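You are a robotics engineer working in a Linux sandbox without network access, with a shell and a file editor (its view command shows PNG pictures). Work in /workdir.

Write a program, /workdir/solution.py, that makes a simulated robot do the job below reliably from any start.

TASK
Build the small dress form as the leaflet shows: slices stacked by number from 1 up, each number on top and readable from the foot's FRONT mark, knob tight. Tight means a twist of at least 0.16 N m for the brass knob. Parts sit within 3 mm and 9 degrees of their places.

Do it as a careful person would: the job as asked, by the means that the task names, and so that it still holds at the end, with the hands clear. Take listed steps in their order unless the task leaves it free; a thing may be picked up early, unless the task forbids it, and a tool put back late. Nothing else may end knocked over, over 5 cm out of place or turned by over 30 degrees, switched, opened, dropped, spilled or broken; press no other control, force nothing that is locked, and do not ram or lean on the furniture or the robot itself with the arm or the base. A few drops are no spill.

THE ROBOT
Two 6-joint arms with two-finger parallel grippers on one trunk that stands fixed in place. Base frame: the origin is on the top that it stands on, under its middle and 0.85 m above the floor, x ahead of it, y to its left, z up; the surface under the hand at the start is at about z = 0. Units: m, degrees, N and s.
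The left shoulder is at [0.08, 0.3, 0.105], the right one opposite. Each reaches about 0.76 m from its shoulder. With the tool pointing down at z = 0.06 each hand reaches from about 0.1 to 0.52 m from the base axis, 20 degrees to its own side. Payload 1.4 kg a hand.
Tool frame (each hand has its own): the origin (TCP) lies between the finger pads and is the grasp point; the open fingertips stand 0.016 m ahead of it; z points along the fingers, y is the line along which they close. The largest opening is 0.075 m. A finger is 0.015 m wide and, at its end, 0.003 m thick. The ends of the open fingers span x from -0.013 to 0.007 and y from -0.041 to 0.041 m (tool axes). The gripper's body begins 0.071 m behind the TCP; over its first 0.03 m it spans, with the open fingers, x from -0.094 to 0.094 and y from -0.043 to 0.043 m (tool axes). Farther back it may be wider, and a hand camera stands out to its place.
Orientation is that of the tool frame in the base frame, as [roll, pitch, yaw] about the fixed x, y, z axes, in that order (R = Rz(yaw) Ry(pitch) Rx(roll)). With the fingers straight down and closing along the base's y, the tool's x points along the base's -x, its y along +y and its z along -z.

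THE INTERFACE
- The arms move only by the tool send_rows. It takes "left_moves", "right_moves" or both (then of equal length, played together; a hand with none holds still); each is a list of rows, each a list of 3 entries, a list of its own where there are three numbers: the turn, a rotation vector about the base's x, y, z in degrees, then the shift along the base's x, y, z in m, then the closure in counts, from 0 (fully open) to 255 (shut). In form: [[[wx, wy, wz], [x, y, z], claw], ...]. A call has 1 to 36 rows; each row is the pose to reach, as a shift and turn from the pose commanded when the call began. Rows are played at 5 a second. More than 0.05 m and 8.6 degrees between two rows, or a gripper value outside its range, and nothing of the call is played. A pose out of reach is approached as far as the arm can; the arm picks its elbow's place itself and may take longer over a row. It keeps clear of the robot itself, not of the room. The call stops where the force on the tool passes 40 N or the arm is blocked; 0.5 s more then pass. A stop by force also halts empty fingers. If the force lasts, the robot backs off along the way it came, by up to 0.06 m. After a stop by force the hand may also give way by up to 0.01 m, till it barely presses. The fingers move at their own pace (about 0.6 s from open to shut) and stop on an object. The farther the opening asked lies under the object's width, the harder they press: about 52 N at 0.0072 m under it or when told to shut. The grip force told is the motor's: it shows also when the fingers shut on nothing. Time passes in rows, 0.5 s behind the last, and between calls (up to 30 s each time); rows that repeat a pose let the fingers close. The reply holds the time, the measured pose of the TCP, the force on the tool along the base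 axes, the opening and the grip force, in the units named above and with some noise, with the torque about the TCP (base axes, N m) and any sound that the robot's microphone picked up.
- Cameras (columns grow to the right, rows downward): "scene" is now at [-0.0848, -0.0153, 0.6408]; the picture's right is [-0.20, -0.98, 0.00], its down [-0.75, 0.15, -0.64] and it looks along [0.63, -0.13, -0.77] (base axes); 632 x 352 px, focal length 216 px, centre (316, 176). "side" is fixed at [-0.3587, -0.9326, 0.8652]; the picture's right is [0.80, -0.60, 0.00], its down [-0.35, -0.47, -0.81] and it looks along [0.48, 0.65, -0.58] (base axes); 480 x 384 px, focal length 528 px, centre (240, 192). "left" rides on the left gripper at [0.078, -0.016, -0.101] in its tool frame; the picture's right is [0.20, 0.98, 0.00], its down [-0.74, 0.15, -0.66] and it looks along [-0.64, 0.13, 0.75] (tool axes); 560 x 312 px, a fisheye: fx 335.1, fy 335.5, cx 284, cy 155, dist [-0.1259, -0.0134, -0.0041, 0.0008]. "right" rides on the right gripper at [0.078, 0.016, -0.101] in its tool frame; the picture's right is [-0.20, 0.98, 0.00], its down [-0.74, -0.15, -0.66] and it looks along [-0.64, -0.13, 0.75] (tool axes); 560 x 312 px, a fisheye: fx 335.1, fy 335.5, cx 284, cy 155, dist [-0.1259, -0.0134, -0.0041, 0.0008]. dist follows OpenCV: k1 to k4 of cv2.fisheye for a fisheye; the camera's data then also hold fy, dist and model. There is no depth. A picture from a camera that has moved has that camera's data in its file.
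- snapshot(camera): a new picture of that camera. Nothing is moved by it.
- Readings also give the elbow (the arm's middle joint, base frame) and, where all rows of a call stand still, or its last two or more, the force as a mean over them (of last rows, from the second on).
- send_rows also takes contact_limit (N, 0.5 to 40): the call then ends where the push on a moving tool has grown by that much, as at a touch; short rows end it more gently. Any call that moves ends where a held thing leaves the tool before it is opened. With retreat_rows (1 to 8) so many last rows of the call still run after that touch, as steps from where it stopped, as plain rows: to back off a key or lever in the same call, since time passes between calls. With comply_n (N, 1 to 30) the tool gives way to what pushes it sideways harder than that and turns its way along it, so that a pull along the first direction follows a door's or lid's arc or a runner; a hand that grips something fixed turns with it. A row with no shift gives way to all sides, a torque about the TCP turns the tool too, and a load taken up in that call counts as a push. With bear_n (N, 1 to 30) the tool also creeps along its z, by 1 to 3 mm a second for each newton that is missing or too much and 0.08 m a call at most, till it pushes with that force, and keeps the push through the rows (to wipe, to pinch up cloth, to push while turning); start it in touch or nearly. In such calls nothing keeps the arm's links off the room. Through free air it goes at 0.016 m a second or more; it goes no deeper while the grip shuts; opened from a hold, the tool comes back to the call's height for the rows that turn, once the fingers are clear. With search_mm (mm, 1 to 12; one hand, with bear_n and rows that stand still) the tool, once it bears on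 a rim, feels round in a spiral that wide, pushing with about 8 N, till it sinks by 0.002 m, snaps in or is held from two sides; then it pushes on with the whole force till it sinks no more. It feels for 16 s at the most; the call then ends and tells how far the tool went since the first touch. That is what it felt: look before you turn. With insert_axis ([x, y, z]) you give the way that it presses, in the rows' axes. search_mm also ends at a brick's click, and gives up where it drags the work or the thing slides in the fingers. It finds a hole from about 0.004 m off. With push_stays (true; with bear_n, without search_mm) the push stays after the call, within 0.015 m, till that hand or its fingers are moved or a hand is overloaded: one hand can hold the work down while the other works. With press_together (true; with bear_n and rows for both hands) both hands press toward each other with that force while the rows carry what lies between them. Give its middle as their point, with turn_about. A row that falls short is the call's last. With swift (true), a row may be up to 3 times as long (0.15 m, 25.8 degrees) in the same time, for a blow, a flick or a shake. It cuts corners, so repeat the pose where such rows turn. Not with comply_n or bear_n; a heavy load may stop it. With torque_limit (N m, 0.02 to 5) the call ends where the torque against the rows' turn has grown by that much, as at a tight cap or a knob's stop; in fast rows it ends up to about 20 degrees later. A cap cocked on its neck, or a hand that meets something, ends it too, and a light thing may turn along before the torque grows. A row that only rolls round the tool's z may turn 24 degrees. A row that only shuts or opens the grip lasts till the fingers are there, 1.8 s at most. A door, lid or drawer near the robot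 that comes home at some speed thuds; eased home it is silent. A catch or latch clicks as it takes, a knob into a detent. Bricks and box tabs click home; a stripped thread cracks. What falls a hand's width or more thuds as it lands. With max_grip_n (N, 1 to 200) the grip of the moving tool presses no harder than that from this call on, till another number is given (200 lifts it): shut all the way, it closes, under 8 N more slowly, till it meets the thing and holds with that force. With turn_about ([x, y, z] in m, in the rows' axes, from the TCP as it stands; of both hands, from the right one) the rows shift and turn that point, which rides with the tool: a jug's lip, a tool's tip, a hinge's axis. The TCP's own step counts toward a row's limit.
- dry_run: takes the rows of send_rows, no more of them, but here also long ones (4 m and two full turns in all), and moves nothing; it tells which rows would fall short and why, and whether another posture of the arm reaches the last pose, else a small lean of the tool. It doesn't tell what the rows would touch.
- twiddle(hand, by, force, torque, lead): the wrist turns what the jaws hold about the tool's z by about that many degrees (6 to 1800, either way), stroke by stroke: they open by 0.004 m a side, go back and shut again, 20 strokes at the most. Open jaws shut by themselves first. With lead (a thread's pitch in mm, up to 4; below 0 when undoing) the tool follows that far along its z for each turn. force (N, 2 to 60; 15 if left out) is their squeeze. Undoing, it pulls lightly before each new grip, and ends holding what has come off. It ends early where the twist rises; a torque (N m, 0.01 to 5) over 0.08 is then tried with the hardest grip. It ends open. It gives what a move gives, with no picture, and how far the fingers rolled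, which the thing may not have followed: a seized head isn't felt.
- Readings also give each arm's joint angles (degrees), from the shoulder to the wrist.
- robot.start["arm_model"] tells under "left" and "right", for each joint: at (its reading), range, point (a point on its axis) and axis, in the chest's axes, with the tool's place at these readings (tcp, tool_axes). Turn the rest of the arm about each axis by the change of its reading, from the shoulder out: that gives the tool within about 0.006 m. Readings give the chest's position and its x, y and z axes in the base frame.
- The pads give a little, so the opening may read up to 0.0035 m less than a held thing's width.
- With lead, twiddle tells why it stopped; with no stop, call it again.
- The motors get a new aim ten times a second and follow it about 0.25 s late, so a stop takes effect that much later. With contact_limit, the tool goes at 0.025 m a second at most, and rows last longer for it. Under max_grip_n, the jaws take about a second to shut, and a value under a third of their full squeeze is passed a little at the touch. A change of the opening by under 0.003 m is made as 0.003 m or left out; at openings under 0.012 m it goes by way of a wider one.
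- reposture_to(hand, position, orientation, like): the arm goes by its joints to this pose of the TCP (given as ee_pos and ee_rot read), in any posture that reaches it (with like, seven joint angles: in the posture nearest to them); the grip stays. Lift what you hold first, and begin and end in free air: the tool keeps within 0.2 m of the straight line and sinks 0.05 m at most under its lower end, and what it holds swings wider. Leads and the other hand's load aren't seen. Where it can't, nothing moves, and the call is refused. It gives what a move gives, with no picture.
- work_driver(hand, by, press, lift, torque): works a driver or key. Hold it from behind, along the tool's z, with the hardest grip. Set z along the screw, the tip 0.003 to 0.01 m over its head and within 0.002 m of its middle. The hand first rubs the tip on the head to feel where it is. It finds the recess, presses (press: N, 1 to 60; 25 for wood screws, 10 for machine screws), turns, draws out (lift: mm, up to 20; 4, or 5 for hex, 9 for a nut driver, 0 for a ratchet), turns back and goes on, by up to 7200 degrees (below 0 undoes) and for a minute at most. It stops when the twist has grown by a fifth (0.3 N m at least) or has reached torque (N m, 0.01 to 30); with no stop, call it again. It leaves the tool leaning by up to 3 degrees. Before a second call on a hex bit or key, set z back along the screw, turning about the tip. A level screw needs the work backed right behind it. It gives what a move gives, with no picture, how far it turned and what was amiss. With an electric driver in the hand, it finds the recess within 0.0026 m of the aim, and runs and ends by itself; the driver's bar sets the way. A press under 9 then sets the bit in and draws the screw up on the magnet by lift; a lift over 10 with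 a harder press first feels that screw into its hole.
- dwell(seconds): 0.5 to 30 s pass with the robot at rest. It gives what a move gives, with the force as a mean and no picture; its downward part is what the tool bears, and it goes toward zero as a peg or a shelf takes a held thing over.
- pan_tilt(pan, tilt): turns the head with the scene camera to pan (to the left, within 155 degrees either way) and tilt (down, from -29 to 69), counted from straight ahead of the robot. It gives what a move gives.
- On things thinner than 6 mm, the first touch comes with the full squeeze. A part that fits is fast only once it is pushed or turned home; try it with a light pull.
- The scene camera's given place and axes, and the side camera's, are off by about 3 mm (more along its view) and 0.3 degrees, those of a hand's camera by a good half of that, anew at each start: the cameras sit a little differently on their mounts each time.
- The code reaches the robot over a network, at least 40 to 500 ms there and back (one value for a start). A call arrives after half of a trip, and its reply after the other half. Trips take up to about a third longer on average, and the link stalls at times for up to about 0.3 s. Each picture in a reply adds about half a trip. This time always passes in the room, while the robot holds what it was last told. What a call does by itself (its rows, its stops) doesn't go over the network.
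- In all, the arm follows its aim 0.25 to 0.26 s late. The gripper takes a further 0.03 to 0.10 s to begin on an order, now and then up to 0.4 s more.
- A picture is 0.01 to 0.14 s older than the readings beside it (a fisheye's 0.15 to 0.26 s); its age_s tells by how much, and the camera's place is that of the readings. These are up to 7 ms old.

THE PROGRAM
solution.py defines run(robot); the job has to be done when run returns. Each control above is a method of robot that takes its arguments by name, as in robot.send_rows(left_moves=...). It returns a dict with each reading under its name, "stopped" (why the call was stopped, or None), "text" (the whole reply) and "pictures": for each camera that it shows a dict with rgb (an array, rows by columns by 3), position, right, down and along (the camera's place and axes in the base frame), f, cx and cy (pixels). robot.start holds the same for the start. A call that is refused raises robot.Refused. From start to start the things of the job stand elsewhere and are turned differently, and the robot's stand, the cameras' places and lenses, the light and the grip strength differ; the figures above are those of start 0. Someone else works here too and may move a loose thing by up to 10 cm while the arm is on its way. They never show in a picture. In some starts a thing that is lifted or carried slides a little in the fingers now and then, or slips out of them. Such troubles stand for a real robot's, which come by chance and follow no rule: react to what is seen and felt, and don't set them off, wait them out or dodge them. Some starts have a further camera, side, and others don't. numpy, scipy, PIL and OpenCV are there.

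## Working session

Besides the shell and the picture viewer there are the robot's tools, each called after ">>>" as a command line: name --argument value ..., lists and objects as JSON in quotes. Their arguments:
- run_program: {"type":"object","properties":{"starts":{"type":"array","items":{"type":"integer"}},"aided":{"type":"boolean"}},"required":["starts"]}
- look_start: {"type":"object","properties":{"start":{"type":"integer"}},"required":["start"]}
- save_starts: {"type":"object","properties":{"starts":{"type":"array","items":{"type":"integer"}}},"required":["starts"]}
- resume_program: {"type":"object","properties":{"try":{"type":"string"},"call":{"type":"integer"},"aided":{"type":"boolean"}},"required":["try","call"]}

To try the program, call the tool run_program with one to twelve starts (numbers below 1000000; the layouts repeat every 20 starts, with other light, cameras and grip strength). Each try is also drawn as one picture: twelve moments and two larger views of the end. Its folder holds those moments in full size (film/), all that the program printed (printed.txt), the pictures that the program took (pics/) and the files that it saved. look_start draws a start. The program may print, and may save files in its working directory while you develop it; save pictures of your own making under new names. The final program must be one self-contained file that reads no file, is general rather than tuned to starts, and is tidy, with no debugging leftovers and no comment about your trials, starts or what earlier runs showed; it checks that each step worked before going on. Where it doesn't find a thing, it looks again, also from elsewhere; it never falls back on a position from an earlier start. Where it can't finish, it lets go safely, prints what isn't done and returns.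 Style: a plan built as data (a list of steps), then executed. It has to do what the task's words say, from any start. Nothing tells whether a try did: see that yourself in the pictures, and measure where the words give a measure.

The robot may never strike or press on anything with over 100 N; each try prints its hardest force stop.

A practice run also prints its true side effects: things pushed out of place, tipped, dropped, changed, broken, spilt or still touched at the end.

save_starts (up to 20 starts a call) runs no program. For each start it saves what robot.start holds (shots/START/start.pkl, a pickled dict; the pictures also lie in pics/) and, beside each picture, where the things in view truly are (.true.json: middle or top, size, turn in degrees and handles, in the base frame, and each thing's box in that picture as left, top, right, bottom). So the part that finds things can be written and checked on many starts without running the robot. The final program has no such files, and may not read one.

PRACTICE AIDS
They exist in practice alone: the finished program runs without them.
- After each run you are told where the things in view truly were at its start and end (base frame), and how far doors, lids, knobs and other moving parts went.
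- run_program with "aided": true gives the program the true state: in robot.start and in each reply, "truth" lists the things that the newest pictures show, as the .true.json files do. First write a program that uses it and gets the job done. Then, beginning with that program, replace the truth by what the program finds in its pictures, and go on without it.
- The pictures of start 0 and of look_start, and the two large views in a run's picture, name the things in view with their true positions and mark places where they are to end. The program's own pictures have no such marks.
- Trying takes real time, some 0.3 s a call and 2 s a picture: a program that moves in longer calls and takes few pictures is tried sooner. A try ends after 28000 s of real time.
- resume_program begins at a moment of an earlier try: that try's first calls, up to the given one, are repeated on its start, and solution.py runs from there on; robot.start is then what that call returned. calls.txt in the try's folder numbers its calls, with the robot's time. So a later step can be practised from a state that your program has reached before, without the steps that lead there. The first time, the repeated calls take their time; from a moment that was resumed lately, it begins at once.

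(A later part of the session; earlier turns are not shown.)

```bash
cd /workdir; cat src/30_calibration.py src/40_fitting.py
```

```text
# ---------------------------------------------------------------- calibration

POSE_SPREAD = np.r_[[0.0004] * 3, np.radians([0.08] * 3)]     # how well a camera follows the kinematics
ANCHOR_SPREAD = 0.0007                                        # how well the first reading tells the tool's place


def feature_tracks(views):
    """Features seen in three or more views, as arrays of view number, track number and ray."""
    sift, rays, marks = cv2.SIFT_create(1000, contrastThreshold=0.012), [], []
    for view in views:
        free = cv2.erode(view.free * (cv2.blur(view.rgb.max(2), (15, 15)) > 12), np.ones((5, 5)))
        keys, described = sift.detectAndCompute(cv2.cvtColor(view.rgb, cv2.COLOR_RGB2GRAY), free)
        rays.append(view.rays(np.array([key.pt for key in keys]) - 0.25))
        marks.append(np.sqrt(described / described.sum(1, keepdims=True)))
    first = np.cumsum([0] + [len(r) for r in rays])
    links = []
    for i, j in zip(*np.triu_indices(len(views), 1)):
        alike = marks[i] @ marks[j].T
        best = alike.argmax(1)
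        gaps = np.sqrt(np.maximum(1 - np.partition(alike, -2, axis=1)[:, -2:], 0))
        a = np.flatnonzero((gaps[:, 1] < 0.75 * gaps[:, 0]) & (alike.argmax(0)[best] == np.arange(len(best))))
        across = unit(np.cross(views[j].p - views[i].p, rays[i][a] @ views[i].R.T))
        a = a[np.abs((across * (rays[j][best[a]] @ views[j].R.T)).sum(1)) < 0.15]
        if len(a) < 15:
            continue
        flat = [ray[:, :2] / ray[:, 2:] for ray in (rays[i][a], rays[j][best[a]])]
        agree = cv2.findEssentialMat(*flat, np.eye(3), cv2.USAC_ACCURATE, 0.999, 0.003)[1]
        if agree is not None and agree.sum() >= max(14, 0.4 * len(a)):
            links.append(np.c_[first[i] + a, first[j] + best[a]][agree[:, 0] > 0])
    links = np.vstack(links)
    graph = sparse.coo_matrix((np.ones(len(links)), links.T), shape=(first[-1], first[-1]))
    track = connected_components(graph, directed=False)[1]
    seen_in = np.repeat(np.arange(len(views)), np.diff(first))
    size = np.bincount(track)
    distinct = np.bincount(np.unique(np.c_[track, seen_in], axis=0)[:, 0])
    keep = ((size >= 3) & (size == distinct))[track]
    return seen_in[keep], np.unique(track[keep], return_inverse=True)[1], np.vstack(rays)[keep]


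def summed(index, values):
    total = np.zeros((index.max() + 1,) + values.shape[1:])
    np.add.at(total, index, values)
    return total


def kinematic_terms(arm, views, errors):
    """How far views, first reading and errors are from what is expected, in spreads, view by view."""
    gaps = []
    for view in views:
        p, R = arm.camera(view.joints, errors)
        gaps.append(np.r_[view.p - p, rotvec(view.R @ R.T)] / POSE_SPREAD)
    anchor = arm.model.corrected(errors).forward(arm.anchor[0])[0] - arm.anchor[1] + [0.0005, 0, 0.0005]
    return np.r_[np.ravel(gaps), anchor / ANCHOR_SPREAD, (errors - ERROR_MEAN) / ERROR_SPREAD]


def calibrate(arm, views):
    """Fit the arm's errors and the views' poses to the features in them, by bundle adjustment."""
    seen, track, ray = feature_tracks(views)
    n, errors = len(views), arm.errors
    p, R = np.array([view.p for view in views]), np.array([view.R for view in views])
    way = np.einsum("nij,nj->ni", R[seen], ray)
    off_ray = 1.001 * np.eye(3) - way[:, :, None] * way[:, None, :]
    points = np.linalg.solve(summed(track, off_ray), summed(track, off_ray @ (p[seen] + 0.6 * way)[..., None]))[..., 0]
    first = unit(np.cross(ray, [0, 1.0, 0]))
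    across = np.stack([first, np.cross(ray, first)], 1) * views[0].f[0]
    for step in range(32):
        distance = np.linalg.norm(points[track] - p[seen], axis=1)
        way = (points[track] - p[seen]) / distance[:, None]
        basis = across @ R[seen].transpose(0, 2, 1)
        miss = np.einsum("nij,nj->ni", basis, way)
        ahead = np.einsum("nij,nj,ni->n", R[seen], ray, way) > 0
        blur = max(0.5, 20 * 0.8 ** step)
        weight = ahead / (0.64 * (blur ** 2 + (miss ** 2).sum(1)))
        by_point = basis @ (np.eye(3) - way[:, :, None] * way[:, None, :]) / distance[:, None, None]
        by_camera = np.concatenate([-by_point, basis @ skew(way)], 2)
        point_t, camera_t = (d.transpose(0, 2, 1) * weight[:, None, None] for d in (by_point, by_camera))
        point_h, point_g = summed(track, point_t @ by_point), summed(track, point_t @ miss[..., None])
        point_h += np.eye(3) * (3 / ((points - p.mean(0)) ** 2).sum(1))[:, None, None]
        inverse = np.linalg.inv(point_h)
        mixed = np.zeros((len(points), n, 6, 3))
        mixed[track, seen] = camera_t @ by_point
        mixed = mixed.reshape(len(points), 6 * n, 3)
        reduced = mixed @ inverse

        gaps = kinematic_terms(arm, views, errors)
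        if step % 8 == 0:
            by_error = [kinematic_terms(arm, views, errors + 0.01 * e) - gaps for e in np.eye(len(errors))]
            slope = np.c_[np.eye(len(gaps), 6 * n) / np.tile(POSE_SPREAD, n), 100 * np.transpose(by_error)]
        trust = np.ones(len(gaps))
        trust[:6 * n] = np.repeat(1 / np.sqrt(1 + (gaps[:6 * n].reshape(n, 6) ** 2).mean(1) / 2), 6)
        h, g = slope.T @ (trust[:, None] * slope), slope.T @ (trust * gaps)
        h[:6 * n, :6 * n] -= np.tensordot(reduced, mixed, ([0, 2], [0, 2]))
        g[:6 * n] -= (reduced @ point_g).sum(0)[:, 0]
        for i in range(n):
            own, mine = slice(6 * i, 6 * i + 6), seen == i
            h[own, own] += (camera_t[mine] @ by_camera[mine]).sum(0)
            g[own] += (camera_t[mine] @ miss[mine, :, None]).sum(0)[:, 0]
        change = -np.linalg.solve(h, g)
        points = points - (inverse @ (point_g + (change[:6 * n] @ mixed)[..., None]))[..., 0]
        errors, change = errors + change[6 * n:], change[:6 * n].reshape(n, 6)
        p, R = p + change[:, :3], Rotation.from_rotvec(change[:, 3:]).as_matrix() @ R
        for view, place, axes in zip(views, p, R):
            view.p, view.R = place, axes
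    arm.correct(errors)
    return np.linalg.inv(h)[6 * n:, 6 * n:], np.sum(np.linalg.norm(miss, axis=1) < 1)




# ---------------------------------------------------------------- shapes, and fitting them to edges

HOLE = 0.0125
STUD = 0.0145
QUARTERS = yawed(np.arange(4) * 90.0)

# How far a fit may shift (m) and turn (radians) a thing about the base's axes.
UPRIGHT = [0.01, 0.01, 0.004, 0, 0, 0.2]
ANY_WAY = [0.01, 0.01, 0.01, 0.15, 0.15, 0.2]


def rim(length, width, centre, eye):
    """Points on a level ellipse, its directions there, and how far the wall under them faces the eye."""
    angle = np.linspace(0, 2 * np.pi, 40, endpoint=False)
    points = np.c_[length * np.cos(angle), width * np.sin(angle), 0 * angle] / 2 + centre
    along = unit(np.c_[-length * np.sin(angle), width * np.cos(angle), 0 * angle])
    return points, along, (np.cross(along, UP) * unit(eye - points)).sum(1)


def flanks(points, facing, depths):
    """The two upright edges under a rim at which its wall turns away from the eye."""
    turning = np.flatnonzero((facing > 0) != np.roll(facing > 0, 1))
    turning -= np.abs(facing[turning - 1]) < np.abs(facing[turning])
    lines = (points[turning, None] - np.array(depths)[:, None] * UP).reshape(-1, 3)
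    return lines, np.tile(UP, (len(lines), 1)), np.full(len(lines), facing.max() > 0.5)


class Thing:
    """An oval or round disc with a square hole. p is the middle of the hole's top, x the long axis.

    The disc's own middle lies bulge along y from the hole and its top boss under the hole's; mark is
    where its lettering is.
    """

    def __init__(self, name, size, bulge=0.0, boss=0.0, mark=None, weight=0.2):
        self.name, self.size, self.bulge, self.boss, self.mark = name, np.array(size), bulge, boss, mark
        self.weight = weight
        self.p, self.R = np.zeros(3), np.eye(3)

    def at(self, p, R):
        other = copy.copy(self)
        other.p, other.R = p, R
        return other

    def moved(self, p, R):
        """A copy turned by R and then shifted by p."""
        return self.at(p + R @ self.p, R @ self.R)

    def changed(self, step):
        return self.at(self.p + step[:3], turn(step[3:]) @ self.R)

    def middle(self):
        return self.p + self.R @ [0, self.bulge, -self.boss - self.size[2] / 2]

    def bottom(self):
        return self.p - self.R[:, 2] * (self.boss + self.size[2])

    def round(self):
        return self.size[0] == self.size[1]

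    def period(self):
        """The least turn about its axis after which the thing is the same again."""
        return 90.0 if self.round() else 360.0 if self.mark else 180.0

    def tilt(self):
        return np.degrees(np.arccos(min(self.R[2, 2], 1)))

    def gape(self):
        """How wide the fingers open around the thing."""
        return min(self.size[1] + 0.018 + self.size[2] * np.sin(np.radians(self.tilt())) / 2, OPEN)

    def balls(self):
        """Balls (x, y, z, radius) in a row that cover the thing."""
        length, width, height = self.size
        row = np.linspace(-1, 1, 3)[:, None] * self.R[:, 0] * (length - width) / 2
        return np.c_[self.middle() + row, np.full(3, width / 2)]

    def posts(self):
        """Upright cylinders (x, y, radius, top) that cover the thing."""
        balls = self.balls()
        return np.c_[balls[:, [0, 1, 3]], np.full(len(balls), self.p[2] - self.boss)]

    def edges(self, eye):
        """Groups of points on edges, the edges' directions and which of them show, in the thing's axes."""
        points, along, facing = rim(*self.size[:2], [0, self.bulge, -self.boss], eye)
        return Hole.edges(self, eye) + [(points, along, (facing > 0.15) | (unit(eye)[2] > 0.06)),
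                                        (points - self.size[2] * UP, along, facing > 0.15),
                                        flanks(points, facing, np.arange(0.002, self.size[2] - 0.001, 0.001))]

    def outline(self, eye):
        points, ways, shown = map(np.concatenate, zip(*self.edges((eye - self.p) @ self.R)))
        return self.p + points @ self.R.T, ways @ self.R.T, shown


class Hole(Thing):
    """The mouth of a square hole alone."""

    def edges(self, eye):
        side = np.c_[np.full(4, 0.5), np.linspace(-0.3, 0.3, 4), np.zeros(4)] * HOLE
        return [(side @ quarter.T, np.tile(quarter[:, 1], (4, 1)), np.full(4, unit(eye)[2] > 0.2))
                for quarter in QUARTERS]


class Knob(Thing):
    """A fluted drum with a narrower flat top, on a narrower hub."""

    def edges(self, eye):
        top, along, _ = rim(0.024, 0.024, 0, eye)
        drum, _, facing = rim(0.029, 0.029, 0, eye)
        hub, _, hub_facing = rim(0.0195, 0.0195, -0.0235 * UP, eye)
        edges = [(top, along, np.full(len(top), eye[2] > 0)), (drum - 0.003 * UP, along, np.abs(facing + 0.05) < 0.2),
                 (drum - 0.016 * UP, along, facing > 0.15), flanks(drum, facing, np.arange(0.005, 0.016, 0.001))]
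        if unit(eye)[2] < 0.4:
            edges += [(hub, along, hub_facing > 0.15), flanks(hub, hub_facing, np.arange(-0.005, 0, 0.0005))]
        return edges


class Spine(Thing):
    """The square rod. p is the middle of its shoulder, on which the stud stands; bare is how much of it
    shows, and parts are what it carries, placed in its own axes."""

    bare, parts = 0.2, ()

    def balls(self):
        return np.c_[self.p + np.linspace(STUD, -self.size[2], 14)[:, None] * self.R[:, 2], np.full(14, 0.012)]

    def posts(self):
        return np.array([[self.p[0], self.p[1], 0.01, self.p[2] + STUD]])

    def edges(self, eye):
        down = np.arange(0.004, self.bare, 0.004)[:, None] * -UP
        rod = [(corner + down, np.tile(UP, (len(down), 1)), np.full(len(down), (corner * (eye - corner) > 0).sum() == 1))
               for corner in QUARTERS @ (self.size * [0.5, 0.5, 0])]
        tip, along, facing = rim(0.0055, 0.0055, STUD * UP, eye)
        stud = [flanks(tip, facing, np.arange(0.001, 0.013, 0.001)), (tip, along, facing < -0.93)]
        side = np.c_[np.full(6, 0.5), np.linspace(-0.35, 0.35, 6), np.full(6, -1.0)] * self.size
        end = [(side @ quarter.T, np.tile(quarter[:, 1], (6, 1)), np.full(6, self.bare > 0.25 and unit(eye) @ quarter[:, 0] > 0.2))
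               for quarter in QUARTERS]
        return rod + stud + end + [part.outline(eye) for part in self.parts[-2:]]


def edge_near(view, pixels, normals, reach):
    """Offset along each normal of the clearest edge within reach pixels, and its contrast."""
    offsets = np.arange(-reach - 1.5, reach + 1.6, 0.5)
    lines = pixels[:, None] + offsets[:, None] * normals[:, None]
    aside = normals[:, None, ::-1] * [1, -1]
    profile = sum(view.sample(lines + shift * aside) for shift in (-1, 0, 1)) / 3
    contrast = np.linalg.norm(profile[:, 4:] - profile[:, :-4], axis=2)
    offsets = offsets[2:-2]
    peak = (contrast[:, 1:-1] >= contrast[:, :-2]) & (contrast[:, 1:-1] >= contrast[:, 2:])
    best = (peak * np.sqrt(contrast[:, 1:-1]) * np.exp(-0.5 * (offsets[1:-1] / reach) ** 2)).argmax(1) + 1
    before, at, after = (contrast[np.arange(len(best)), best + i] for i in (-1, 0, 1))
    fine = 0.25 * (after - before) / np.maximum(2 * at - before - after, 1e-6)
    return offsets[best] + np.clip(fine, -0.25, 0.25), at * peak.any(1)


def compare(thing, views, reach):
    """For each point of a thing's outline in the views: the pixels to the nearest edge, that edge's
    contrast, and by how many pixels the point follows each shift and turn of the thing."""
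    rows = [np.zeros((0, 8))]
    for view in views:
        points, ways, shown = thing.outline(view.p)
        shown &= view.sees(points)
        if shown.sum() >= 8:
            points, ways = points[shown], ways[shown]
            pixels = view.project(points)
            rates = (view.project(points[:, None] + 1e-5 * np.eye(3)) - pixels[:, None]) / 1e-5
            normals = unit(np.einsum("ni,nij->nj", ways, rates))[:, ::-1] * [1, -1]
            by_shift = np.einsum("nij,nj->ni", rates, normals)
            rows.append(np.c_[(*edge_near(view, pixels, normals, reach), by_shift, np.cross(points - thing.p, by_shift))])
    rows = np.vstack(rows)
    return rows[:, 0], rows[:, 1], rows[:, 2:]


def fit(thing, views, spread, reaches=(6, 4, 3, 2, 2)):
    """A copy of a thing moved onto its edges in the views, with the share of its outline that they support."""
    spread, total = np.maximum(spread, 1e-7), np.zeros(6)
    for reach in reaches:
        miss, contrast, slope = compare(thing.changed(total), views, reach)
        step = np.zeros(6)
        for scale in reach * np.array([1, 0.5, 0.3, 0.2]):
            weight = np.minimum(contrast / 25, 1) / (1 + ((miss - slope @ step) / scale) ** 2) / 0.5 ** 2
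            step = np.linalg.solve(slope.T @ (weight[:, None] * slope) + np.diag(spread ** -2),
                                   slope.T @ (weight * miss) - total / spread ** 2)
        total += step
    fitted = thing.changed(total)
    fitted.support = np.sum((np.abs(miss - slope @ step) < 0.9) & (contrast > 8)) / max(len(miss), 14)
    return fitted


def locate(thing, view, spread):
    """The best fit in one view of a thing that may be some millimetres to the side, higher or lower."""
    across = unit(np.cross(thing.p - view.p, UP))
    starts = [thing.changed(np.r_[aside * across + up * UP, 0, 0, 0])
              for aside, up in zip(*combinations(np.arange(-0.008, 0.009, 0.002), [0, -0.003, 0.003]))]
    return max((fit(start, [view], spread, (4, 3, 2, 2)) for start in starts),
               key=lambda guess: guess.support - 4 * np.linalg.norm(guess.p - thing.p))


def triangulated(views, point, offsets):
    """An offset near a point, from what each view tells of it across its line of sight."""
    across = np.array([np.eye(3) - np.outer(ray, ray) for ray in unit(point - np.array([view.p for view in views]))])
    return np.linalg.solve(across.sum(0) + 1e-3 * np.eye(3), np.einsum("nij,nj->i", across, offsets))
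```

```bash
cd /workdir; cat src/45_finding.py src/50_planning.py
```

```text
# ---------------------------------------------------------------- finding the parts

# Length, width and bulge of the slices in mm, from number 1 up.
SLICES = [(90, 58, 1), (87, 56, 2), (82, 54, 2), (75, 50, 1), (69, 46, 0), (62, 42, 0), (65, 49, -1),
          (72, 53, -2), (78, 58, -4), (80, 54, -2), (86, 48, 0), (94, 42, 1), (68, 34, 1)]
FOOT = Thing("foot", [0.156, 0.116, 0.018], boss=0.018, mark=[0, -0.038])
SPINE = Spine("spine", [0.012, 0.012, 0.253], weight=1.4)
KNOB = Knob("knob", [0.029, 0.029, 0.0235], weight=0.9)
STACK = [Thing("column", [0.032, 0.032, 0.030]), Thing("hem", [0.096, 0.059, 0.009]),
         *[Thing("slice %d" % (i + 1), [length / 1e3, width / 1e3, 0.012], bulge / 1e3, mark=[0.017, 0])
           for i, (length, width, bulge) in enumerate(SLICES)],
         Thing("neck", [0.026, 0.026, 0.020]), Thing("cap", [0.033, 0.033, 0.009])]
MAT = 0.008
PITCH = 0.002


def level_grid(low, high, pitch, z):
    xs, ys = (np.arange(a, b, pitch) for a, b in zip(low, high))
    return np.stack(np.broadcast_arrays(xs[:, None], ys, z), -1)


def mosaic(views, points):
    """Logarithms of the colours on a grid of points, from the views that see them best; and where any does."""
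    total, weights = 0, 1e-9
    for view in views:
        weight = view.quality(points)[..., None] ** 2
        total = total + weight * np.log(view.sample(view.project(points)) + 8)
        weights = weights + weight
    return (total / weights).astype(np.float32), cv2.erode(weights[..., 0], np.ones((13, 13))) > 1e-4


def ring_mean(image, inner, outer):
    radius = np.hypot(*np.mgrid[-8:9, -8:9]) * PITCH
    ring = (radius >= inner) & (radius <= outer)
    return cv2.filter2D(image, -1, ring / ring.sum())


def peaks(scores, grids, least, most):
    """The points of level grids at which the scores peak, the highest first."""
    scores, grids = np.array(scores), np.array(grids)
    best = scores.max(0)
    i, j = np.nonzero((best == cv2.dilate(best, np.ones((9, 9)))) & (best > least))
    return grids[scores.argmax(0)[i, j], i, j][np.argsort(-best[i, j])[:most]]


def spots(views, low, high):
    """Places that look like a hole, dark in an even ring, and places that look like brass."""
    grids, holes, brass = [level_grid(low, high, PITCH, z) for z in (0.010, 0.019, 0.028, 0.037)], [], []
    for grid in grids:
        colour, seen = mosaic(views, grid)
        grey = colour.mean(2)
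        around = ring_mean(grey, 0.0095, 0.012)
        uneven = np.sqrt(np.maximum(ring_mean(grey ** 2, 0.0095, 0.012) - around ** 2, 0))
        holes.append(seen * (around - uneven - ring_mean(grey, 0, 0.005)))
        brass.append(seen * ring_mean(colour @ np.float32([-0.5, 1.5, -1]), 0, 0.014))
    return peaks(holes, grids, 0.3, 45), peaks(brass[1:3], grids[1:3], 0.4, 3)


def best_views(views, point, count=8):
    quality = np.array([view.quality(point[None])[0] for view in views])
    return [views[i] for i in np.argsort(-quality)[:count] if quality[i] > 0]


def lettering(thing, views):
    """How much the brightness varies where the thing's lettering should be."""
    patch = level_grid(np.subtract(thing.mark, 0.007), np.add(thing.mark, 0.007), 0.001, -thing.boss)
    return mosaic(views, thing.p + patch @ thing.R.T)[0].mean(2).std()


def readable(thing, views):
    """A thing, turned end for end if its lettering is on the other side."""
    ways = [thing, thing.at(thing.p, thing.R @ QUARTERS[2])]
    return max(ways, key=lambda way: lettering(way, views)) if thing.mark else thing


def support_of(thing, views):
    miss, contrast, _ = compare(thing, views, 3)
    return np.sum(np.exp(-0.25 * miss ** 2) * (contrast > 8)) / max(len(miss), 14)


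def parts_around(hole, views):
    """The parts whose outlines best go with a hole, fitted."""
    axes = (yawed(yaw_of(hole.R)) if hole.tilt() < 9 else hole.R) @ QUARTERS
    guesses = [part.at(hole.p, R) for part in [FOOT] + STACK for R in axes[:4 if part.bulge else 2]]
    guesses = [guess for guess in guesses if -0.008 < guess.bottom()[2] < 0.03 and (guess.round() or guess.tilt() < 20)]
    guesses.sort(key=lambda guess: -support_of(guess, views[:4]))
    spread = UPRIGHT if hole.tilt() < 4 else ANY_WAY
    return [fit(readable(guess, views), views, spread, (4, 3, 2, 2)) for guess in guesses[:4]]


def recognise(views, low, high):
    """The parts with a hole, and the knob, that the views show between two corners, by name."""
    holes, brass = spots(views, low, high)
    fits = []
    for spot in holes:
        near = best_views(views, spot)
        hole = max((fit(Hole("hole", [HOLE] * 3).at(spot, yawed(yaw)), near, ANY_WAY) for yaw in (0.0, 30.0, 60.0)),
                   key=lambda hole: hole.support)
        if hole.support > 0.4:
            fits += parts_around(hole, near)
    for spot in brass:
        fits += [fit(KNOB.at(spot * [1, 1, 0] + z * UP, np.eye(3)), best_views(views, spot), UPRIGHT, (8, 6, 4, 3, 2, 2))
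                 for z in (0.024, 0.032)]
    found = {}
    for part in sorted(fits, key=lambda part: -part.support):
        taken = any(np.linalg.norm(part.p - other.p) < 0.015 for other in found.values())
        if part.support > 0.5 and part.name not in found and not taken:
            found[part.name] = part
    return found


def find_spine(views, low, high):
    """The spine standing between two corners: even between two upright edges, from wherever it is seen."""
    grid, total, weights = level_grid(low, high, 0.003, 0.0), 0, 12
    axis = grid[..., None, :] + np.linspace(0.06, 0.16, 6)[:, None] * UP
    for view in views:
        across = unit(np.cross(axis - view.p, UP))
        colours = [view.sample(view.project(axis + aside * across).reshape(len(grid), -1, 2)).reshape(axis.shape)
                   for aside in (-0.011, -0.0035, 0.0035, 0.011)]
        left, within, right = np.sqrt(np.linalg.norm(np.diff(colours, axis=0), axis=-1))
        seen = view.sees(axis)
        total, weights = total + (seen * (np.minimum(left, right) - within)).sum(2), weights + seen.sum(2)
    guesses = [SPINE.at(spot + (MAT + SPINE.size[2]) * UP, yawed(yaw))
               for spot in peaks([total / weights], [grid], 0, 4) for yaw in (0.0, 30.0, 60.0)]
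    fits = [fit(guess, views, [0.005, 0.005, 0, 0.005, 0.005, 0.2]) for guess in guesses]
    return max((spine for spine in fits if spine.support > 0.65), key=lambda spine: spine.support, default=None)


# ---------------------------------------------------------------- free paths

EFFORT = np.array([1.0, 1.0, 1.0, 0.6, 0.6, 0.4])       # how much a degree of each joint counts on a path
BODY = [[0.0, 0.0, 0.05, 0.7], [0.06, 0.3, 0.075, 0.18], [0.06, -0.3, 0.075, 0.18]]     # neck and shoulders, as posts
BENCH = np.array([[-0.15, -0.47], [0.52, 0.49]])        # corners of the work area; things may stand around it
HEADROOM = 0.42                                         # above this, the arms may leave the work area
FLOOR = 0.035                                           # paths stay above whatever lies on the bench
CORNERS = [[0.43, y, 0.12, 0.3] for y in (-0.48, 0.48)]  # left alone until they have been looked at


class Space:
    """What the arms keep clear of: the bench, the things on it, the surroundings and each other."""

    def __init__(self, bot):
        self.bot, self.things, self.unknown = bot, {}, CORNERS
        self.chance = np.random.default_rng(0)

    def other(self, arm):
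        return self.bot.right if arm is self.bot.left else self.bot.left

    def gaps(self, points, but=()):
        """From each point to the nearest thing or to the surroundings."""
        posts = np.vstack(BODY + self.unknown + [thing.posts() for name, thing in self.things.items() if name not in but])
        aside = np.linalg.norm(points[..., None, :2] - posts[:, :2], axis=-1) - posts[:, 2]
        above = points[..., None, 2] - posts[:, 3]
        to_posts = np.where((aside > 0) & (above > 0), np.hypot(aside, above), np.maximum(aside, above)).min(-1)
        inside = np.minimum(points[..., :2] - BENCH[0], BENCH[1] - points[..., :2]).min(-1)
        return np.minimum(to_posts, np.maximum(inside + 0.02, points[..., 2] - HEADROOM))

    def clearance(self, arm, qs, width=None, but=(), floor=FLOOR):
        """The least gap at each set of joint angles."""
        centres, radii = arm.balls(np.atleast_2d(qs), arm.width() if width is None else width)
        other = self.other(arm)
        theirs, their_radii = other.balls(other.aim[None], other.width())
        to_other = (np.linalg.norm(centres[:, :, None] - theirs[0], axis=3) - their_radii).min(2) - 0.02
        return (np.min([self.gaps(centres, but), to_other, centres[..., 2] - floor], 0) - radii).min(1)

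    def room_at(self, arm, p, R, **how):
        """Joint angles and clearances of many tool poses; minus one for those out of reach."""
        qs, gaps = arm.true.solve(p, R), np.full(len(p), -1.0)
        reached = arm.room(qs) > 4
        if reached.any():
            gaps[reached] = self.clearance(arm, qs[reached], **how)
        return qs, gaps

    def route(self, arm, goal, margin):
        """A free path to joint angles, from two random trees that grow toward each other; None if they do not meet."""
        ends = np.array([arm.aim, goal])
        at_ends = self.clearance(arm, ends) - 0.003

        def toward(a, b):
            """The free part of a straight path, and whether that is all of it."""
            qs = np.linspace(a, b, int(np.abs((b - a) * EFFORT).max() / 2) + 2)
            away = np.linalg.norm((qs[:, None] - ends) * EFFORT, axis=2)
            free = self.clearance(arm, qs) > np.minimum(margin, (at_ends + 0.0006 * away).min(1))
            return qs[:None if free.all() else max(free.argmin(), 1)], free.all()

        def grow(tree, target):
            path = min(tree, key=lambda path: np.linalg.norm((path[-1] - target) * EFFORT))
            qs, arrived = toward(path[-1], target)
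            tree.append(np.vstack([path, qs[1:]]))
            return arrived

        trees, target = [[ends[:1]], [ends[1:]]], goal
        for attempt in range(300):
            first, second = trees[attempt % 2], trees[1 - attempt % 2]
            grow(first, target)
            if grow(second, first[-1][-1]):
                break
            target = ends[0] + self.chance.uniform(-0.2, 1.2) * (goal - ends[0])
            target = np.clip(target + self.chance.normal(size=6) * self.chance.uniform(5, 35), *arm.range)
        else:
            return None
        path = np.vstack([trees[0][-1], trees[1][-1][::-1]])
        for _ in range(40 * (attempt > 0)):
            a, b = np.sort(self.chance.integers(len(path), size=2))
            qs, arrived = toward(path[a], path[b])
            path = np.vstack([path[:a], qs, path[b + 1:]]) if arrived else path
        return path

    def travel(self, arm, goal, settle=False):
        for margin in (0.025, 0.014):
            path = self.route(arm, goal, margin)
            if path is not None:
                return arm.follow([*path[2:-1:2], goal], settle)
        note("stuck", arm.aim, goal, self.clearance(arm, np.array([arm.aim, goal])))
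        raise Trouble("no free path for the %s arm" % arm.name)

    def reach(self, arm, p, R, settle=False):
        q = arm.true.solve(p, R)
        if arm.room(q) < 1:
            raise Trouble("the %s hand cannot reach" % arm.name)
        self.travel(arm, q, settle)

    def park(self, arm):
        p, R = np.array([0.27, 0.3 * arm.side, 0.17]), tool(0.0, 10.0)
        if np.linalg.norm(arm.pose()[0] - p) > 0.03:
            self.reach(arm, p, R)

    def peer(self, arm, point, heading, leans):
        """A close view of a point, from as near to a heading as the hand has room."""
        swing, lean, far = combinations([0, 10, -10, 20, -20, 30, -30, 45, -45, 90, -90, 180], leans, [0.075, 0.1, 0.13])
        R = tool(heading + swing, lean)
        qs, gaps = self.room_at(arm, point + 0.02 * R[..., 0] - far[:, None] * R[..., 2], R)
        self.travel(arm, qs[np.argmax(np.minimum(gaps, 0.015))])
        return arm.look()

    def vantages(self, arm, points, count):
        """Postures from which the camera sees the points steeply, closely and from all sides."""
        eye, need, chosen = copy.copy(arm.eye), np.ones(len(points)), []
        for sector in np.linspace(-1, 1, count) * min(100, 18 * count):
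            targets = points[self.chance.choice(len(points), 300, p=need / need.sum())]
            swing, lean, roll, far = self.chance.uniform([-35, -30, -0.3, 0.16], [35, 20, 0.3, 0.28], (300, 4)).T
            R = tool(arm.true.azimuth(targets) + sector + swing, lean) @ turn(roll[:, None] * [1, 0, 0])
            p = targets - R @ arm.mount[0] - far[:, None] * (R @ unit(np.array([-0.4, 0, 1])))
            qs, gaps = self.room_at(arm, p, R)
            options = []
            for q in qs[gaps > 0.03][:40]:
                eye.p, eye.R = arm.camera(q, arm.errors)
                options.append((eye.quality(points), q))
            if options:
                quality, q = max(options, key=lambda option: option[0] @ need)
                need = need * (1 - 0.7 * quality)
                chosen.append(q)
        return chosen
```

```bash
cd /workdir; cat src/60_handling.py
```

```text
# ---------------------------------------------------------------- looking for things and moving them

SIDES = {"left": ([0.13, -0.08], [0.47, 0.49]), "right": ([0.13, -0.49], [0.47, 0.06])}
PATCHES = np.array([[x, y] for x in (0.2, 0.38) for y in (-0.38, -0.13, 0.13, 0.38)])
BLOCK = Thing("block", [0.05, 0.05, 0.05])      # in which the spine stands at first
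LEANING_VIEWS = [(0.03, 30, (0, 45, 90)), (0.05, 55, (90, 45, 0)), (0.17, 55, (0, 45, 90)), (0.29, 55, (90, 45, 10))]
RISE = 0.05             # how far above its place a thing is carried to and from
IN_HAND = [0.005, 0.0005, 0.005, 0.02, 0.12, 0.02]


def grasp_of(thing, heading, lean, depth):
    """Tool poses in a thing's own axes, with the fingertips so deep under its top."""
    angle = np.radians(lean)
    tips = 0.016 * np.cos(angle) + 0.007 * np.abs(np.sin(angle))
    behind = 0.008 * np.sin(angle)
    return [0, thing.bulge, 0] + (tips - depth)[..., None] * UP - behind[..., None] * ahead(heading), tool(heading, lean)


def rising(R):
    """The way up that keeps between the fingers' planes."""
    return unit(UP - R[..., 1] * R[..., 2:, 1])


class Bench(Space):
    """Knows where the things are, and moves the loose ones about."""

    def __init__(self, bot):
        super().__init__(bot)
        self.fixed = {"foot", "block"}

    def arm_for(self, p):
        return self.bot.left if p[1] > 0 else self.bot.right

    def look_over(self, arm, low, high, count):
        self.park(self.other(arm))
        arm.grip(OPEN)
        views = []
        for q in self.vantages(arm, level_grid(low, high, 0.03, 0.02).reshape(-1, 3), count):
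            self.travel(arm, q)
            views.append(arm.look())
        return views

    def remember(self, views, low, high):
        """Note what views show between two corners."""
        found = recognise(views, low, high)
        spine = None if "spine" in self.things else find_spine(views, low, high)
        if spine is not None:
            found.update(spine=spine)
            self.things["block"], self.unknown = BLOCK.at(spine.p * [1, 1, 0] + BLOCK.size[2] * UP, np.eye(3)), []
        for name, thing in found.items():
            if name not in self.fixed and (name not in self.things or thing.support > 0.7):
                self.things[name] = thing
        note("found", {name: round(float(thing.support), 2) for name, thing in found.items()})

    def survey(self, side):
        """Calibrate an arm on its side of the bench, with the foot's underside as the common zero, and see what is there."""
        arm, (low, high) = getattr(self.bot, side), SIDES[side]
        views = self.look_over(arm, low, high, 16)
        leaning = [self.peer(arm, np.array([0.3, 0.0, z]), -arm.side * heading, [lean])
                   for z, lean, headings in LEANING_VIEWS for heading in headings]
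        calibrate(arm, views + leaning)
        views += leaning[:3]
        foot = recognise(views, [0.15, -0.15], [0.42, 0.12]).get("foot")
        if foot is None:
            raise Trouble("the foot was not found")
        shift = self.things.get("foot", foot).p * [1, 1, 0] - foot.bottom()
        arm.correct(arm.errors + np.r_[np.zeros(12), shift * 1e3, 0, 0])
        for view in views:
            view.p = view.p + shift
        self.things.setdefault("foot", foot.moved(shift, np.eye(3)))
        self.remember(views, low, high)
        note("survey", side, arm.errors, "shift", shift * 1e3, "foot", foot.p * 1e3, yaw_of(foot.R), foot.support)

    def search(self, name):
        """Look for a thing around its last place, then patch by patch."""
        last = self.things.pop(name, self.things.get("block", self.things["foot"])).p[:2]
        for middle in [last, *sorted(PATCHES, key=lambda patch: np.linalg.norm(patch - last))]:
            low, high = np.maximum(middle - 0.13, [0.1, -0.49]), np.minimum(middle + 0.13, [0.49, 0.49])
            self.remember(self.look_over(self.arm_for(middle), low, high, 6), low, high)
            if name in self.things:
                return
        raise Trouble("the %s was not found" % name)

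    def relook(self, arm, name, heading):
        """Look at a loose thing from just above it; if it has gone, find it again and give False."""
        thing = self.things[name]
        self.park(self.other(arm))
        arm.grip(OPEN)
        views = [self.peer(arm, thing.p, heading, [0, 20, -15])]
        spread = [0.01, 0.01, 0.002, 0, 0, 0.2] if thing.tilt() < 4 else [0.004, 0.004, 0.002, 0.05, 0.05, 0.1]
        seen = max((fit(thing, views, spread, reaches) for reaches in ((12, 8, 5, 3, 2, 2), (5, 3, 2, 2))),
                   key=lambda guess: guess.support)
        note("relook", name, "%.2f" % seen.support, seen.p * 1e3, "%.1f" % yaw_of(seen.R), "by", (seen.p - thing.p) * 1e3, thing=seen)
        if seen.support < 0.6:
            self.search(name)
            return False
        self.things[name] = readable(seen, views)
        return self.things[name].R[:, 0] @ thing.R[:, 0] > 0

    def take(self, arm, name, grasp):
        """Pick a thing up with the tool at a pose given in the thing's axes."""
        thing = self.things[name]
        p, R = thing.p + thing.R @ grasp[0], thing.R @ grasp[1]
        arm.grip(thing.gape())
        self.reach(arm, p + RISE * rising(R), R)
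        arm.way_out = p + RISE * rising(R), R
        arm.move(p, R, step=0.008, settle=True)
        note("at", name, (arm.pose()[0] - p) * 1e3)
        if np.linalg.norm(arm.pose()[0] - p) > 0.004:
            raise Trouble("the fingers did not get around the %s" % name)
        self.grip(arm, name)
        self.back_off(arm)

    def grip(self, arm, name):
        """Shut the fingers on a thing, which they centre and square up."""
        thing = self.things[name]
        if abs(arm.grip(0, rows=4) + 0.001 - thing.size[1]) > 0.004:
            raise Trouble("the fingers missed the %s" % name)
        p, R = arm.pose()
        held = thing.moved(-R.T @ p, R.T)
        note("grip", name, arm.width(), held.p * 1e3)
        square = turn(np.cross(held.R[:, 2], unit(held.R[:, 2] * [1, 0, 1])))
        arm.held = held.moved(held.middle() * [1, 0, 1] - square @ held.middle(), square)
        arm.origin, arm.load = self.things.pop(name), thing.weight

    def back_off(self, arm):
        way_out, arm.way_out = arm.way_out, None
        arm.move(*way_out, step=0.012)

    def gauge(self, arm):
        """See how a thing sits in the fingers, where it may have slid."""
        view, (p, R) = arm.look(), arm.pose()
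        view.p, view.R = R.T @ (view.p - p), R.T @ view.R
        seen = fit(arm.held, [view], IN_HAND, (8, 5, 3, 2, 2))
        note("gauge", seen.name, "%.2f" % seen.support, (seen.p - arm.held.p) * 1e3, np.degrees(rotvec(seen.R @ arm.held.R.T)), held=seen)
        return seen

    def release(self, arm):
        """Open the fingers and give what they held, placed on the bench."""
        thing = arm.carried()
        arm.held, arm.load = None, 0.0
        arm.follow([arm.joints()])
        arm.grip(thing.gape())
        return thing

    def put(self, arm, goal):
        """Set what a hand holds down so that it lies like goal."""
        self.reach(arm, *arm.holding(goal.p + RISE * UP, goal.R))
        seen = self.gauge(arm)
        if seen.support > 0.7 and seen.R[2, 2] < -0.7:
            arm.held = seen
        arm.way_out = arm.holding(goal.p + RISE * UP, goal.R)
        arm.move(*arm.holding(goal.p + 0.004 * UP, goal.R), step=0.01, settle=True)
        levels = np.arange(-0.004, -goal.bottom()[2] - 0.009, -0.004)
        level = arm.lower(lambda level: arm.holding(goal.p + level * UP, goal.R), levels, 0.003)
        thing = self.release(arm)
        note("put", goal.name, (thing.p - goal.p) * 1e3)
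        self.things[goal.name] = goal.at(np.r_[thing.p[:2], goal.p[2] + level * (level < -0.005)], goal.R)
        self.back_off(arm)

    def transfer(self, arm, thing, p, yaw):
        """The roomiest grasp by which an arm can set a thing upright at p, turned as near to yaw as may be.

        Gives its merit, the grasp and the thing as it would then lie. A tall thing that leans may also be
        taken with level fingers, which right it as they shut.
        """
        leaning = thing.tilt() > 8
        headings, leans, righting = combinations(np.arange(0, 360, 15 if thing.round() else 180), [0, 15, 30, 42, -15, -28],
                                                 [0, 1] if leaning and thing.size[2] > 0.015 else [0])
        at, axes = grasp_of(thing, headings, leans, min(thing.size[2] - 0.002, 0.016))
        roll = turn(-(righting * (ahead(headings + 90) @ thing.R[2]))[:, None] * ahead(headings))
        middle = -thing.size[2] / 2 * UP
        picks, turns = middle + np.einsum("nij,nj->ni", roll, at - middle), roll @ axes
        how = dict(width=thing.gape(), but=[thing.name])

        def gaps(p, R, floor):
            heights = [(0, -1), (RISE / 2, -1), (RISE, -1), (0, floor - 0.008)]
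            return np.min([self.room_at(arm, p + rise * rising(R), R, floor=z, **how)[1] for rise, z in heights], 0)

        picking = gaps(thing.p + picks @ thing.R.T, thing.R @ turns, 0.002 if leaning else thing.bottom()[2])
        merits = np.minimum(picking, 0.008) - 4e-5 * np.abs(leans) - 0.001 * righting
        best = np.argsort(-merits)[:24]
        options = []
        for miss in np.arange(0, 360, 15.0):
            R, off = yawed(yaw + miss), abs(wrap(miss, thing.period()))
            putting = gaps(p + at[best] @ R.T, R @ axes[best], p[2] - thing.size[2])
            total = merits[best] + np.minimum(putting - 0.005, 0) - 0.006 * (off > 0) - 4e-5 * off
            i = best[np.argmax(total)]
            options.append((total.max(), (picks[i], turns[i]), thing.at(p, R)))
        return max(options, key=lambda option: option[0])

    def carry(self, name, p, yaw):
        """Move a thing to p with whichever arm suits, turning it toward yaw; False if it had to be found again."""
        arm = self.arm_for(self.things[name].p)
        for arm in (arm, self.other(arm)):
            self.park(self.other(arm))
            merit, grasp, goal = self.transfer(arm, self.things[name], p, yaw)
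            if merit > -0.025:
                break
        else:
            raise Trouble("no way to take hold of the %s" % name)
        heading = yaw_of(self.things[name].R @ grasp[1]) + 180
        note("carry", name, arm.name, "merit %.1f" % (merit * 1e3), "heading %.0f" % wrap(heading), "lean %.0f" % -np.degrees(np.arcsin((self.things[name].R @ grasp[1])[2, 0])), "roll %.0f" % np.degrees(np.arcsin((self.things[name].R @ grasp[1])[2, 1])), "to yaw %.0f" % yaw_of(goal.R))
        if self.relook(arm, name, heading):
            self.take(arm, name, grasp)
            self.put(arm, goal)
```

```bash
cd /workdir; cat src/70_building.py
```

```text
# ---------------------------------------------------------------- building the dress form

SOCKET = 0.028          # depth of the foot's socket
PLAY_ON_STUD = 0.0035   # of a part's hole
LEAN = 57.0             # of a hand that threads: its body then passes beside the spine
STAGES = np.array([[x, y, 0] for x in (0.15, 0.165, 0.41) for y in (0.03, 0.06, 0.0, 0.09, -0.04)])


class Builder(Bench):
    """The steps of the job. The right hand does all the work on the spine.

    A part taken from above cannot pass down the tall spine. So each is first laid on the knob, which
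    serves as a stand until its own turn comes, and is then taken again with a leaning hand.
    """

    def __init__(self, bot):
        super().__init__(bot)
        self.hand, self.stacked = bot.right, []

    def heading(self):
        """The way along the foot in which the hand points when it works on the spine."""
        return 60 + wrap(yaw_of(self.things["foot"].R) - 60, 180)

    def plant(self):
        """Take the spine out of its block and stand it in the foot's socket."""
        arm = self.hand
        if "spine" not in self.things:
            self.search("spine")
        self.relook(arm, "foot", self.heading() - 45)
        spine = self.things["spine"]
        azimuth = arm.true.azimuth(spine.p)
        heading = azimuth + wrap(yaw_of(spine.R) - azimuth, 90)
        p, R = spine.bottom() + 0.102 * UP - 0.008 * ahead(heading), tool(heading, 62.0)
        arm.way_out = p - 0.07 * ahead(heading), R
        self.reach(arm, *arm.way_out)
        seen = locate(spine, arm.look(), [0.002, 0.002, 0, 0.003, 0.003, 0])
        note("sight", "%.2f" % seen.support, (seen.p - spine.p) * 1e3, thing=seen)
        if seen.support < 0.5:
            del self.things["spine"]
            raise Trouble("the spine has gone from its place")
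        self.things["spine"] = spine.at(seen.p, yawed(heading))
        p = p + seen.p - spine.p
        arm.move(p, R, step=0.012, settle=True)
        self.grip(arm, "spine")
        arm.held.bare, arm.way_out = spine.size[2], None
        arm.move(p + 0.03 * UP, R, step=0.005)
        arm.move(p + 0.075 * UP, R, step=0.01)
        self.insert("foot")

    def watch_end(self, target):
        """Let the left camera tell how the held spine stands over a hole."""
        arm, spine = self.hand, self.hand.carried()
        views = [self.peer(self.bot.left, target.p + 0.02 * UP, heading, [20, 35, 5]) for heading in (-45, -125)]
        pairs = [(locate(target, view, [0.003, 0.003, 0.003, 0, 0, 0.02]), locate(spine, view, [0.004, 0.004, 0.003, 0.04, 0.04, 0.02]))
                 for view in views]
        end, top = (target.p + triangulated(views, target.p, [seen.bottom() + up * seen.R[:, 2] - hole.p for hole, seen in pairs])
                    for up in (0, 0.08))
        axes = turn(np.cross(spine.R[:, 2], unit(top - end))) @ spine.R
        p, R = arm.pose()
        arm.held = spine.at(end + spine.size[2] * axes[:, 2], axes).moved(-R.T @ p, R.T)
        note("watch", ["%.2f %.2f" % (a.support, b.support) for a, b in pairs], "end", (end - spine.bottom()) * 1e3, "turn", np.degrees(rotvec(axes @ spine.R.T)), thing=arm.carried())
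        return np.linalg.norm(end - spine.bottom())

    def insert(self, name):
        """Tilt the spine so that a corner dips into the socket, slide that to the socket's corner and right it."""
        arm, socket, axes = self.hand, self.things[name].p, yawed(self.heading())

        def pose(bottom, tilt=0.0):
            R = axes @ turn(np.radians(tilt) * np.array([-1, 1, 0]))
            return arm.holding(socket + axes @ bottom / 1e3 + arm.held.size[2] * R[:, 2], R)

        def depth():
            return socket[2] - arm.carried().bottom()[2]

        self.reach(arm, *pose([0, 0, 45]))
        for offset in np.array([[0, 0, 0], [0, 0, -1], [-2, -2, 0], [2, -2, 0], [-2, 2, 0], [2, 2, 0]]):
            for _ in range(3):
                arm.way_out = pose([0, 0, 45])
                arm.move(*pose([0, 0, 15]), step=0.01, settle=True)
                if self.watch_end(self.things[name]) < 0.005:
                    break
            self.park(self.bot.left)
            end, push = arm.held.bottom(), axes @ [0.5, 0.5, -0.5]
            arm.move(*pose(offset + [-2.5, -2.5, 7], 8), step=0.01, settle=True)
            arm.bear(arm.line(*pose(offset + [-2.5, -2.5, -3], 8), 0.001))
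            note("   dip", (arm.carried().bottom() - socket) @ axes * 1e3)
            arm.bear(arm.line(*pose(offset + [3, 3, -4], 8), 0.0005), push, end, linger=0)
            note("   slid", (arm.carried().bottom() - socket) @ axes * 1e3)
            arm.bear(arm.line(*pose(offset + [1, 1, -10]), 0.002), push, end)
            note("insert", offset, (arm.carried().bottom() - socket) @ axes * 1e3)
            if depth() > 0.005:
                arm.bear(arm.line(*pose(offset + [0, 0, -SOCKET * 1e3]), 0.001), -0.5 * UP, end)
                note("   depth %.1f" % (depth() * 1e3))
                if depth() > 0.022:
                    break
            arm.bear(arm.line(*pose(offset + [0, 0, 15]), 0.002))
        else:
            raise Trouble("the spine did not go into the socket")
        self.release(arm)
        self.things["spine"] = SPINE.at(socket + (SPINE.size[2] - SOCKET) * UP, axes)
        self.fixed.add("spine")
        self.withdraw()

    def withdraw(self):
        """Draw the open hand back from the spine."""
        p, R = self.hand.pose()
        self.hand.way_out = p - 0.075 * unit(R[:, 2] * [1, 1, 0]) + 0.01 * UP, R
        self.back_off(self.hand)

    def find_all(self):
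        for part in STACK + [KNOB]:
            if part.name not in self.things:
                self.search(part.name)

    def stage(self, name):
        """The freest place and heading for taking a part off the knob, the present place if that will do."""
        place, swing = combinations(np.arange(len(STAGES)), [15, -10, 40])
        p = STAGES[place.astype(int)]
        heading = self.hand.true.azimuth(p) + swing
        self.park(self.bot.left)
        hand = self.room_at(self.hand, p + 0.036 * UP, tool(heading, LEAN + 0 * swing), width=OPEN, but=["knob", name], floor=-1)[1]
        free = np.minimum(hand, self.gaps(p + 0.01 * UP, but=["knob", name]) - 0.05)
        best = np.argmax(np.minimum(free, 0.012) + 0.008 * (np.linalg.norm((p - self.things["knob"].p)[:, :2], axis=1) < 0.012))
        return p[best], heading[best]

    def lay_out(self, name):
        """Get a part onto the knob (the knob: onto the bench) and give the heading from which the hand takes it."""
        for _ in range(9):
            if not {name, "knob"} <= set(self.things):
                self.find_all()
            place, heading = self.stage(name)
            part, knob = self.things[name], self.things["knob"]
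            yaw = heading + yaw_of(self.things["foot"].R) - self.heading()
            on_knob = part is knob or np.linalg.norm(part.bottom() - knob.p) < 0.009
            if np.linalg.norm(knob.bottom() - place) > 0.012:
                self.carry("knob", place + knob.size[2] * UP, 0.0)
            elif not on_knob:
                arm = self.arm_for(part.p)
                if self.relook(arm, "knob", arm.true.azimuth(knob.p)):
                    self.carry(name, self.things["knob"].p + part.size[2] * UP, yaw)
            elif part is not knob and abs(wrap(yaw_of(part.R) - yaw, part.period())) > 12:
                self.carry(name, knob.p + part.size[2] * UP, yaw)
            elif self.relook(self.hand, name, heading):
                part = self.things[name]
                part.R = part.R @ yawed(wrap(yaw_of(part.R) - yaw, part.period()) - yaw_of(part.R) + yaw)
                return
        raise Trouble("the %s could not be laid out" % name)

    def fetch(self, name):
        """Take a part with a leaning hand."""
        self.lay_out(name)
        part = self.things[name]
        lean, depth = (52.0, 0.017) if name == "knob" else (LEAN, min(part.size[2] + 0.001, 0.015))
        self.take(self.hand, name, grasp_of(part, self.heading() - yaw_of(self.things["foot"].R), np.array(lean), depth))

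    def on_spine(self, level, swing=0.0, aside=(0, 0, 0)):
        """The hand's pose that has the held part's underside at a level above the spine's shoulder."""
        foot, top = self.things["foot"], self.things["spine"].p
        axis = unit(top - foot.p + SOCKET * UP)
        R = turn(np.cross(UP, axis)) @ yawed(swing) @ foot.R
        return self.hand.holding(top + (level + self.hand.held.size[2]) * axis + foot.R @ aside, R)

    def watch_top(self):
        """Let both hands' cameras tell where the spine's top is under the held part; gives how far off it is."""
        spine, part = self.things["spine"], self.hand.carried()
        views = [self.hand.look(), self.peer(self.bot.left, spine.p + 0.012 * UP, -30, [55, 62])]
        pairs = [(locate(part, view, [0.001, 0.001, 0.002, 0.01, 0.01, 0.01]), locate(spine, view, [0.002, 0.002, 0.002, 0.01, 0.01, 0.03]))
                 for view in views]
        for view in views:
            view.p[2] = spine.p[2]
        miss = triangulated(views, spine.p, [(top.p - seen.bottom()) * [1, 1, 0] for seen, top in pairs])
        spine.p = np.r_[(part.bottom() + miss)[:2], spine.p[2]]
        note("miss", miss * 1e3, "top", (spine.p - self.things["foot"].p)[:2] * 1e3, ["%.2f %.2f" % (a.support, b.support) for a, b in pairs], [(a.p - part.p) * 1e3 for a, b in pairs], thing=part)
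        note("spine", thing=spine)
        return np.linalg.norm(miss)

    def thread(self, name, level):
        """Take a part and bring it over the stud, down to a level."""
        arm, foot, spine = self.hand, self.things["foot"], self.things["spine"]
        self.fetch(name)
        spine.p = np.r_[foot.p[:2], spine.p[2]]
        over = self.on_spine(STUD + arm.held.size[1] / 2 + 0.006 - arm.held.size[2] / 2)
        self.reach(arm, *over)
        self.gauge(arm)
        arm.way_out = over
        for _ in range(10):
            arm.move(*self.on_spine(STUD + 0.007), step=0.01, settle=True)
            if self.watch_top() > 0.002:
                continue
            reached = arm.lower(self.on_spine, np.arange(0.006, level - 0.008, -0.006), 0.005)
            if level < reached < 0.006:
                for aside in (PLAY_ON_STUD, -PLAY_ON_STUD, 0):
                    arm.bear(arm.line(*self.on_spine(0.006, aside=[aside, aside, 0]), 0.001))
                reached = arm.lower(self.on_spine, [-0.005, level - 0.006], 0.005)
            if reached < level:
                return
            arm.bear(arm.line(*self.on_spine(STUD + 0.007), 0.003))
        raise Trouble("the %s did not go onto the spine" % name)

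    def stack(self, name):
        """Thread a part onto the spine and slide it down onto the one before."""
        arm, foot, spine = self.hand, self.things["foot"], self.things["spine"]
        seat = foot.p[2] + sum(part.size[2] for part in self.stacked) - spine.p[2]
        self.thread(name, -0.005)
        levels = [*np.linspace(-0.012, seat + 0.004, int(-seat / 0.04) + 2)[1:], seat - 0.004, seat - 0.008]
        reached = arm.lower(self.on_spine, [level for level in levels if level < -0.012], 0.005)
        note("   seat %.1f" % ((reached - seat) * 1e3))
        if reached > seat + 0.005:
            raise Trouble("the %s stuck on the spine" % name)
        part = self.release(arm)
        part = part.at(np.r_[part.p[:2], spine.p[2] + seat + part.size[2]], foot.R)
        self.things[name] = part
        self.stacked.append(part)
        self.fixed.add(name)
        spine.bare = min(-seat - part.size[2], 0.2)
        spine.parts = [part.at((part.p[2] - spine.p[2]) * UP, yawed(yaw_of(foot.R) - yaw_of(spine.R))) for part in self.stacked]
        self.withdraw()
        seen = fit(part, [arm.look()], [0.002, 0.002, 0.003, 0.01, 0.01, 0.03])
        note("check", name, "%.2f" % seen.support, (seen.p - part.p) * 1e3, thing=seen)

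    def set_knob(self):
        self.thread("knob", 0.0105)

    def recover(self):
        """Get both hands out of where they are, lay down what they hold, and park them."""
        for arm in (self.bot.right, self.bot.left):
            if arm.held is not None and arm.width() < arm.held.size[1] / 2:
                arm.held, arm.load = None, 0.0
            if arm.held is None and arm.width() < 0.002:
                arm.grip(0.02)
            if arm.way_out is not None:
                self.back_off(arm)
            if arm.held is not None:
                self.put(arm, arm.origin)
            self.park(arm)


PLAN = [("survey", "right"), ("survey", "left"), ("plant",), ("find_all",), *[("stack", part.name) for part in STACK], ("set_knob",)]
```

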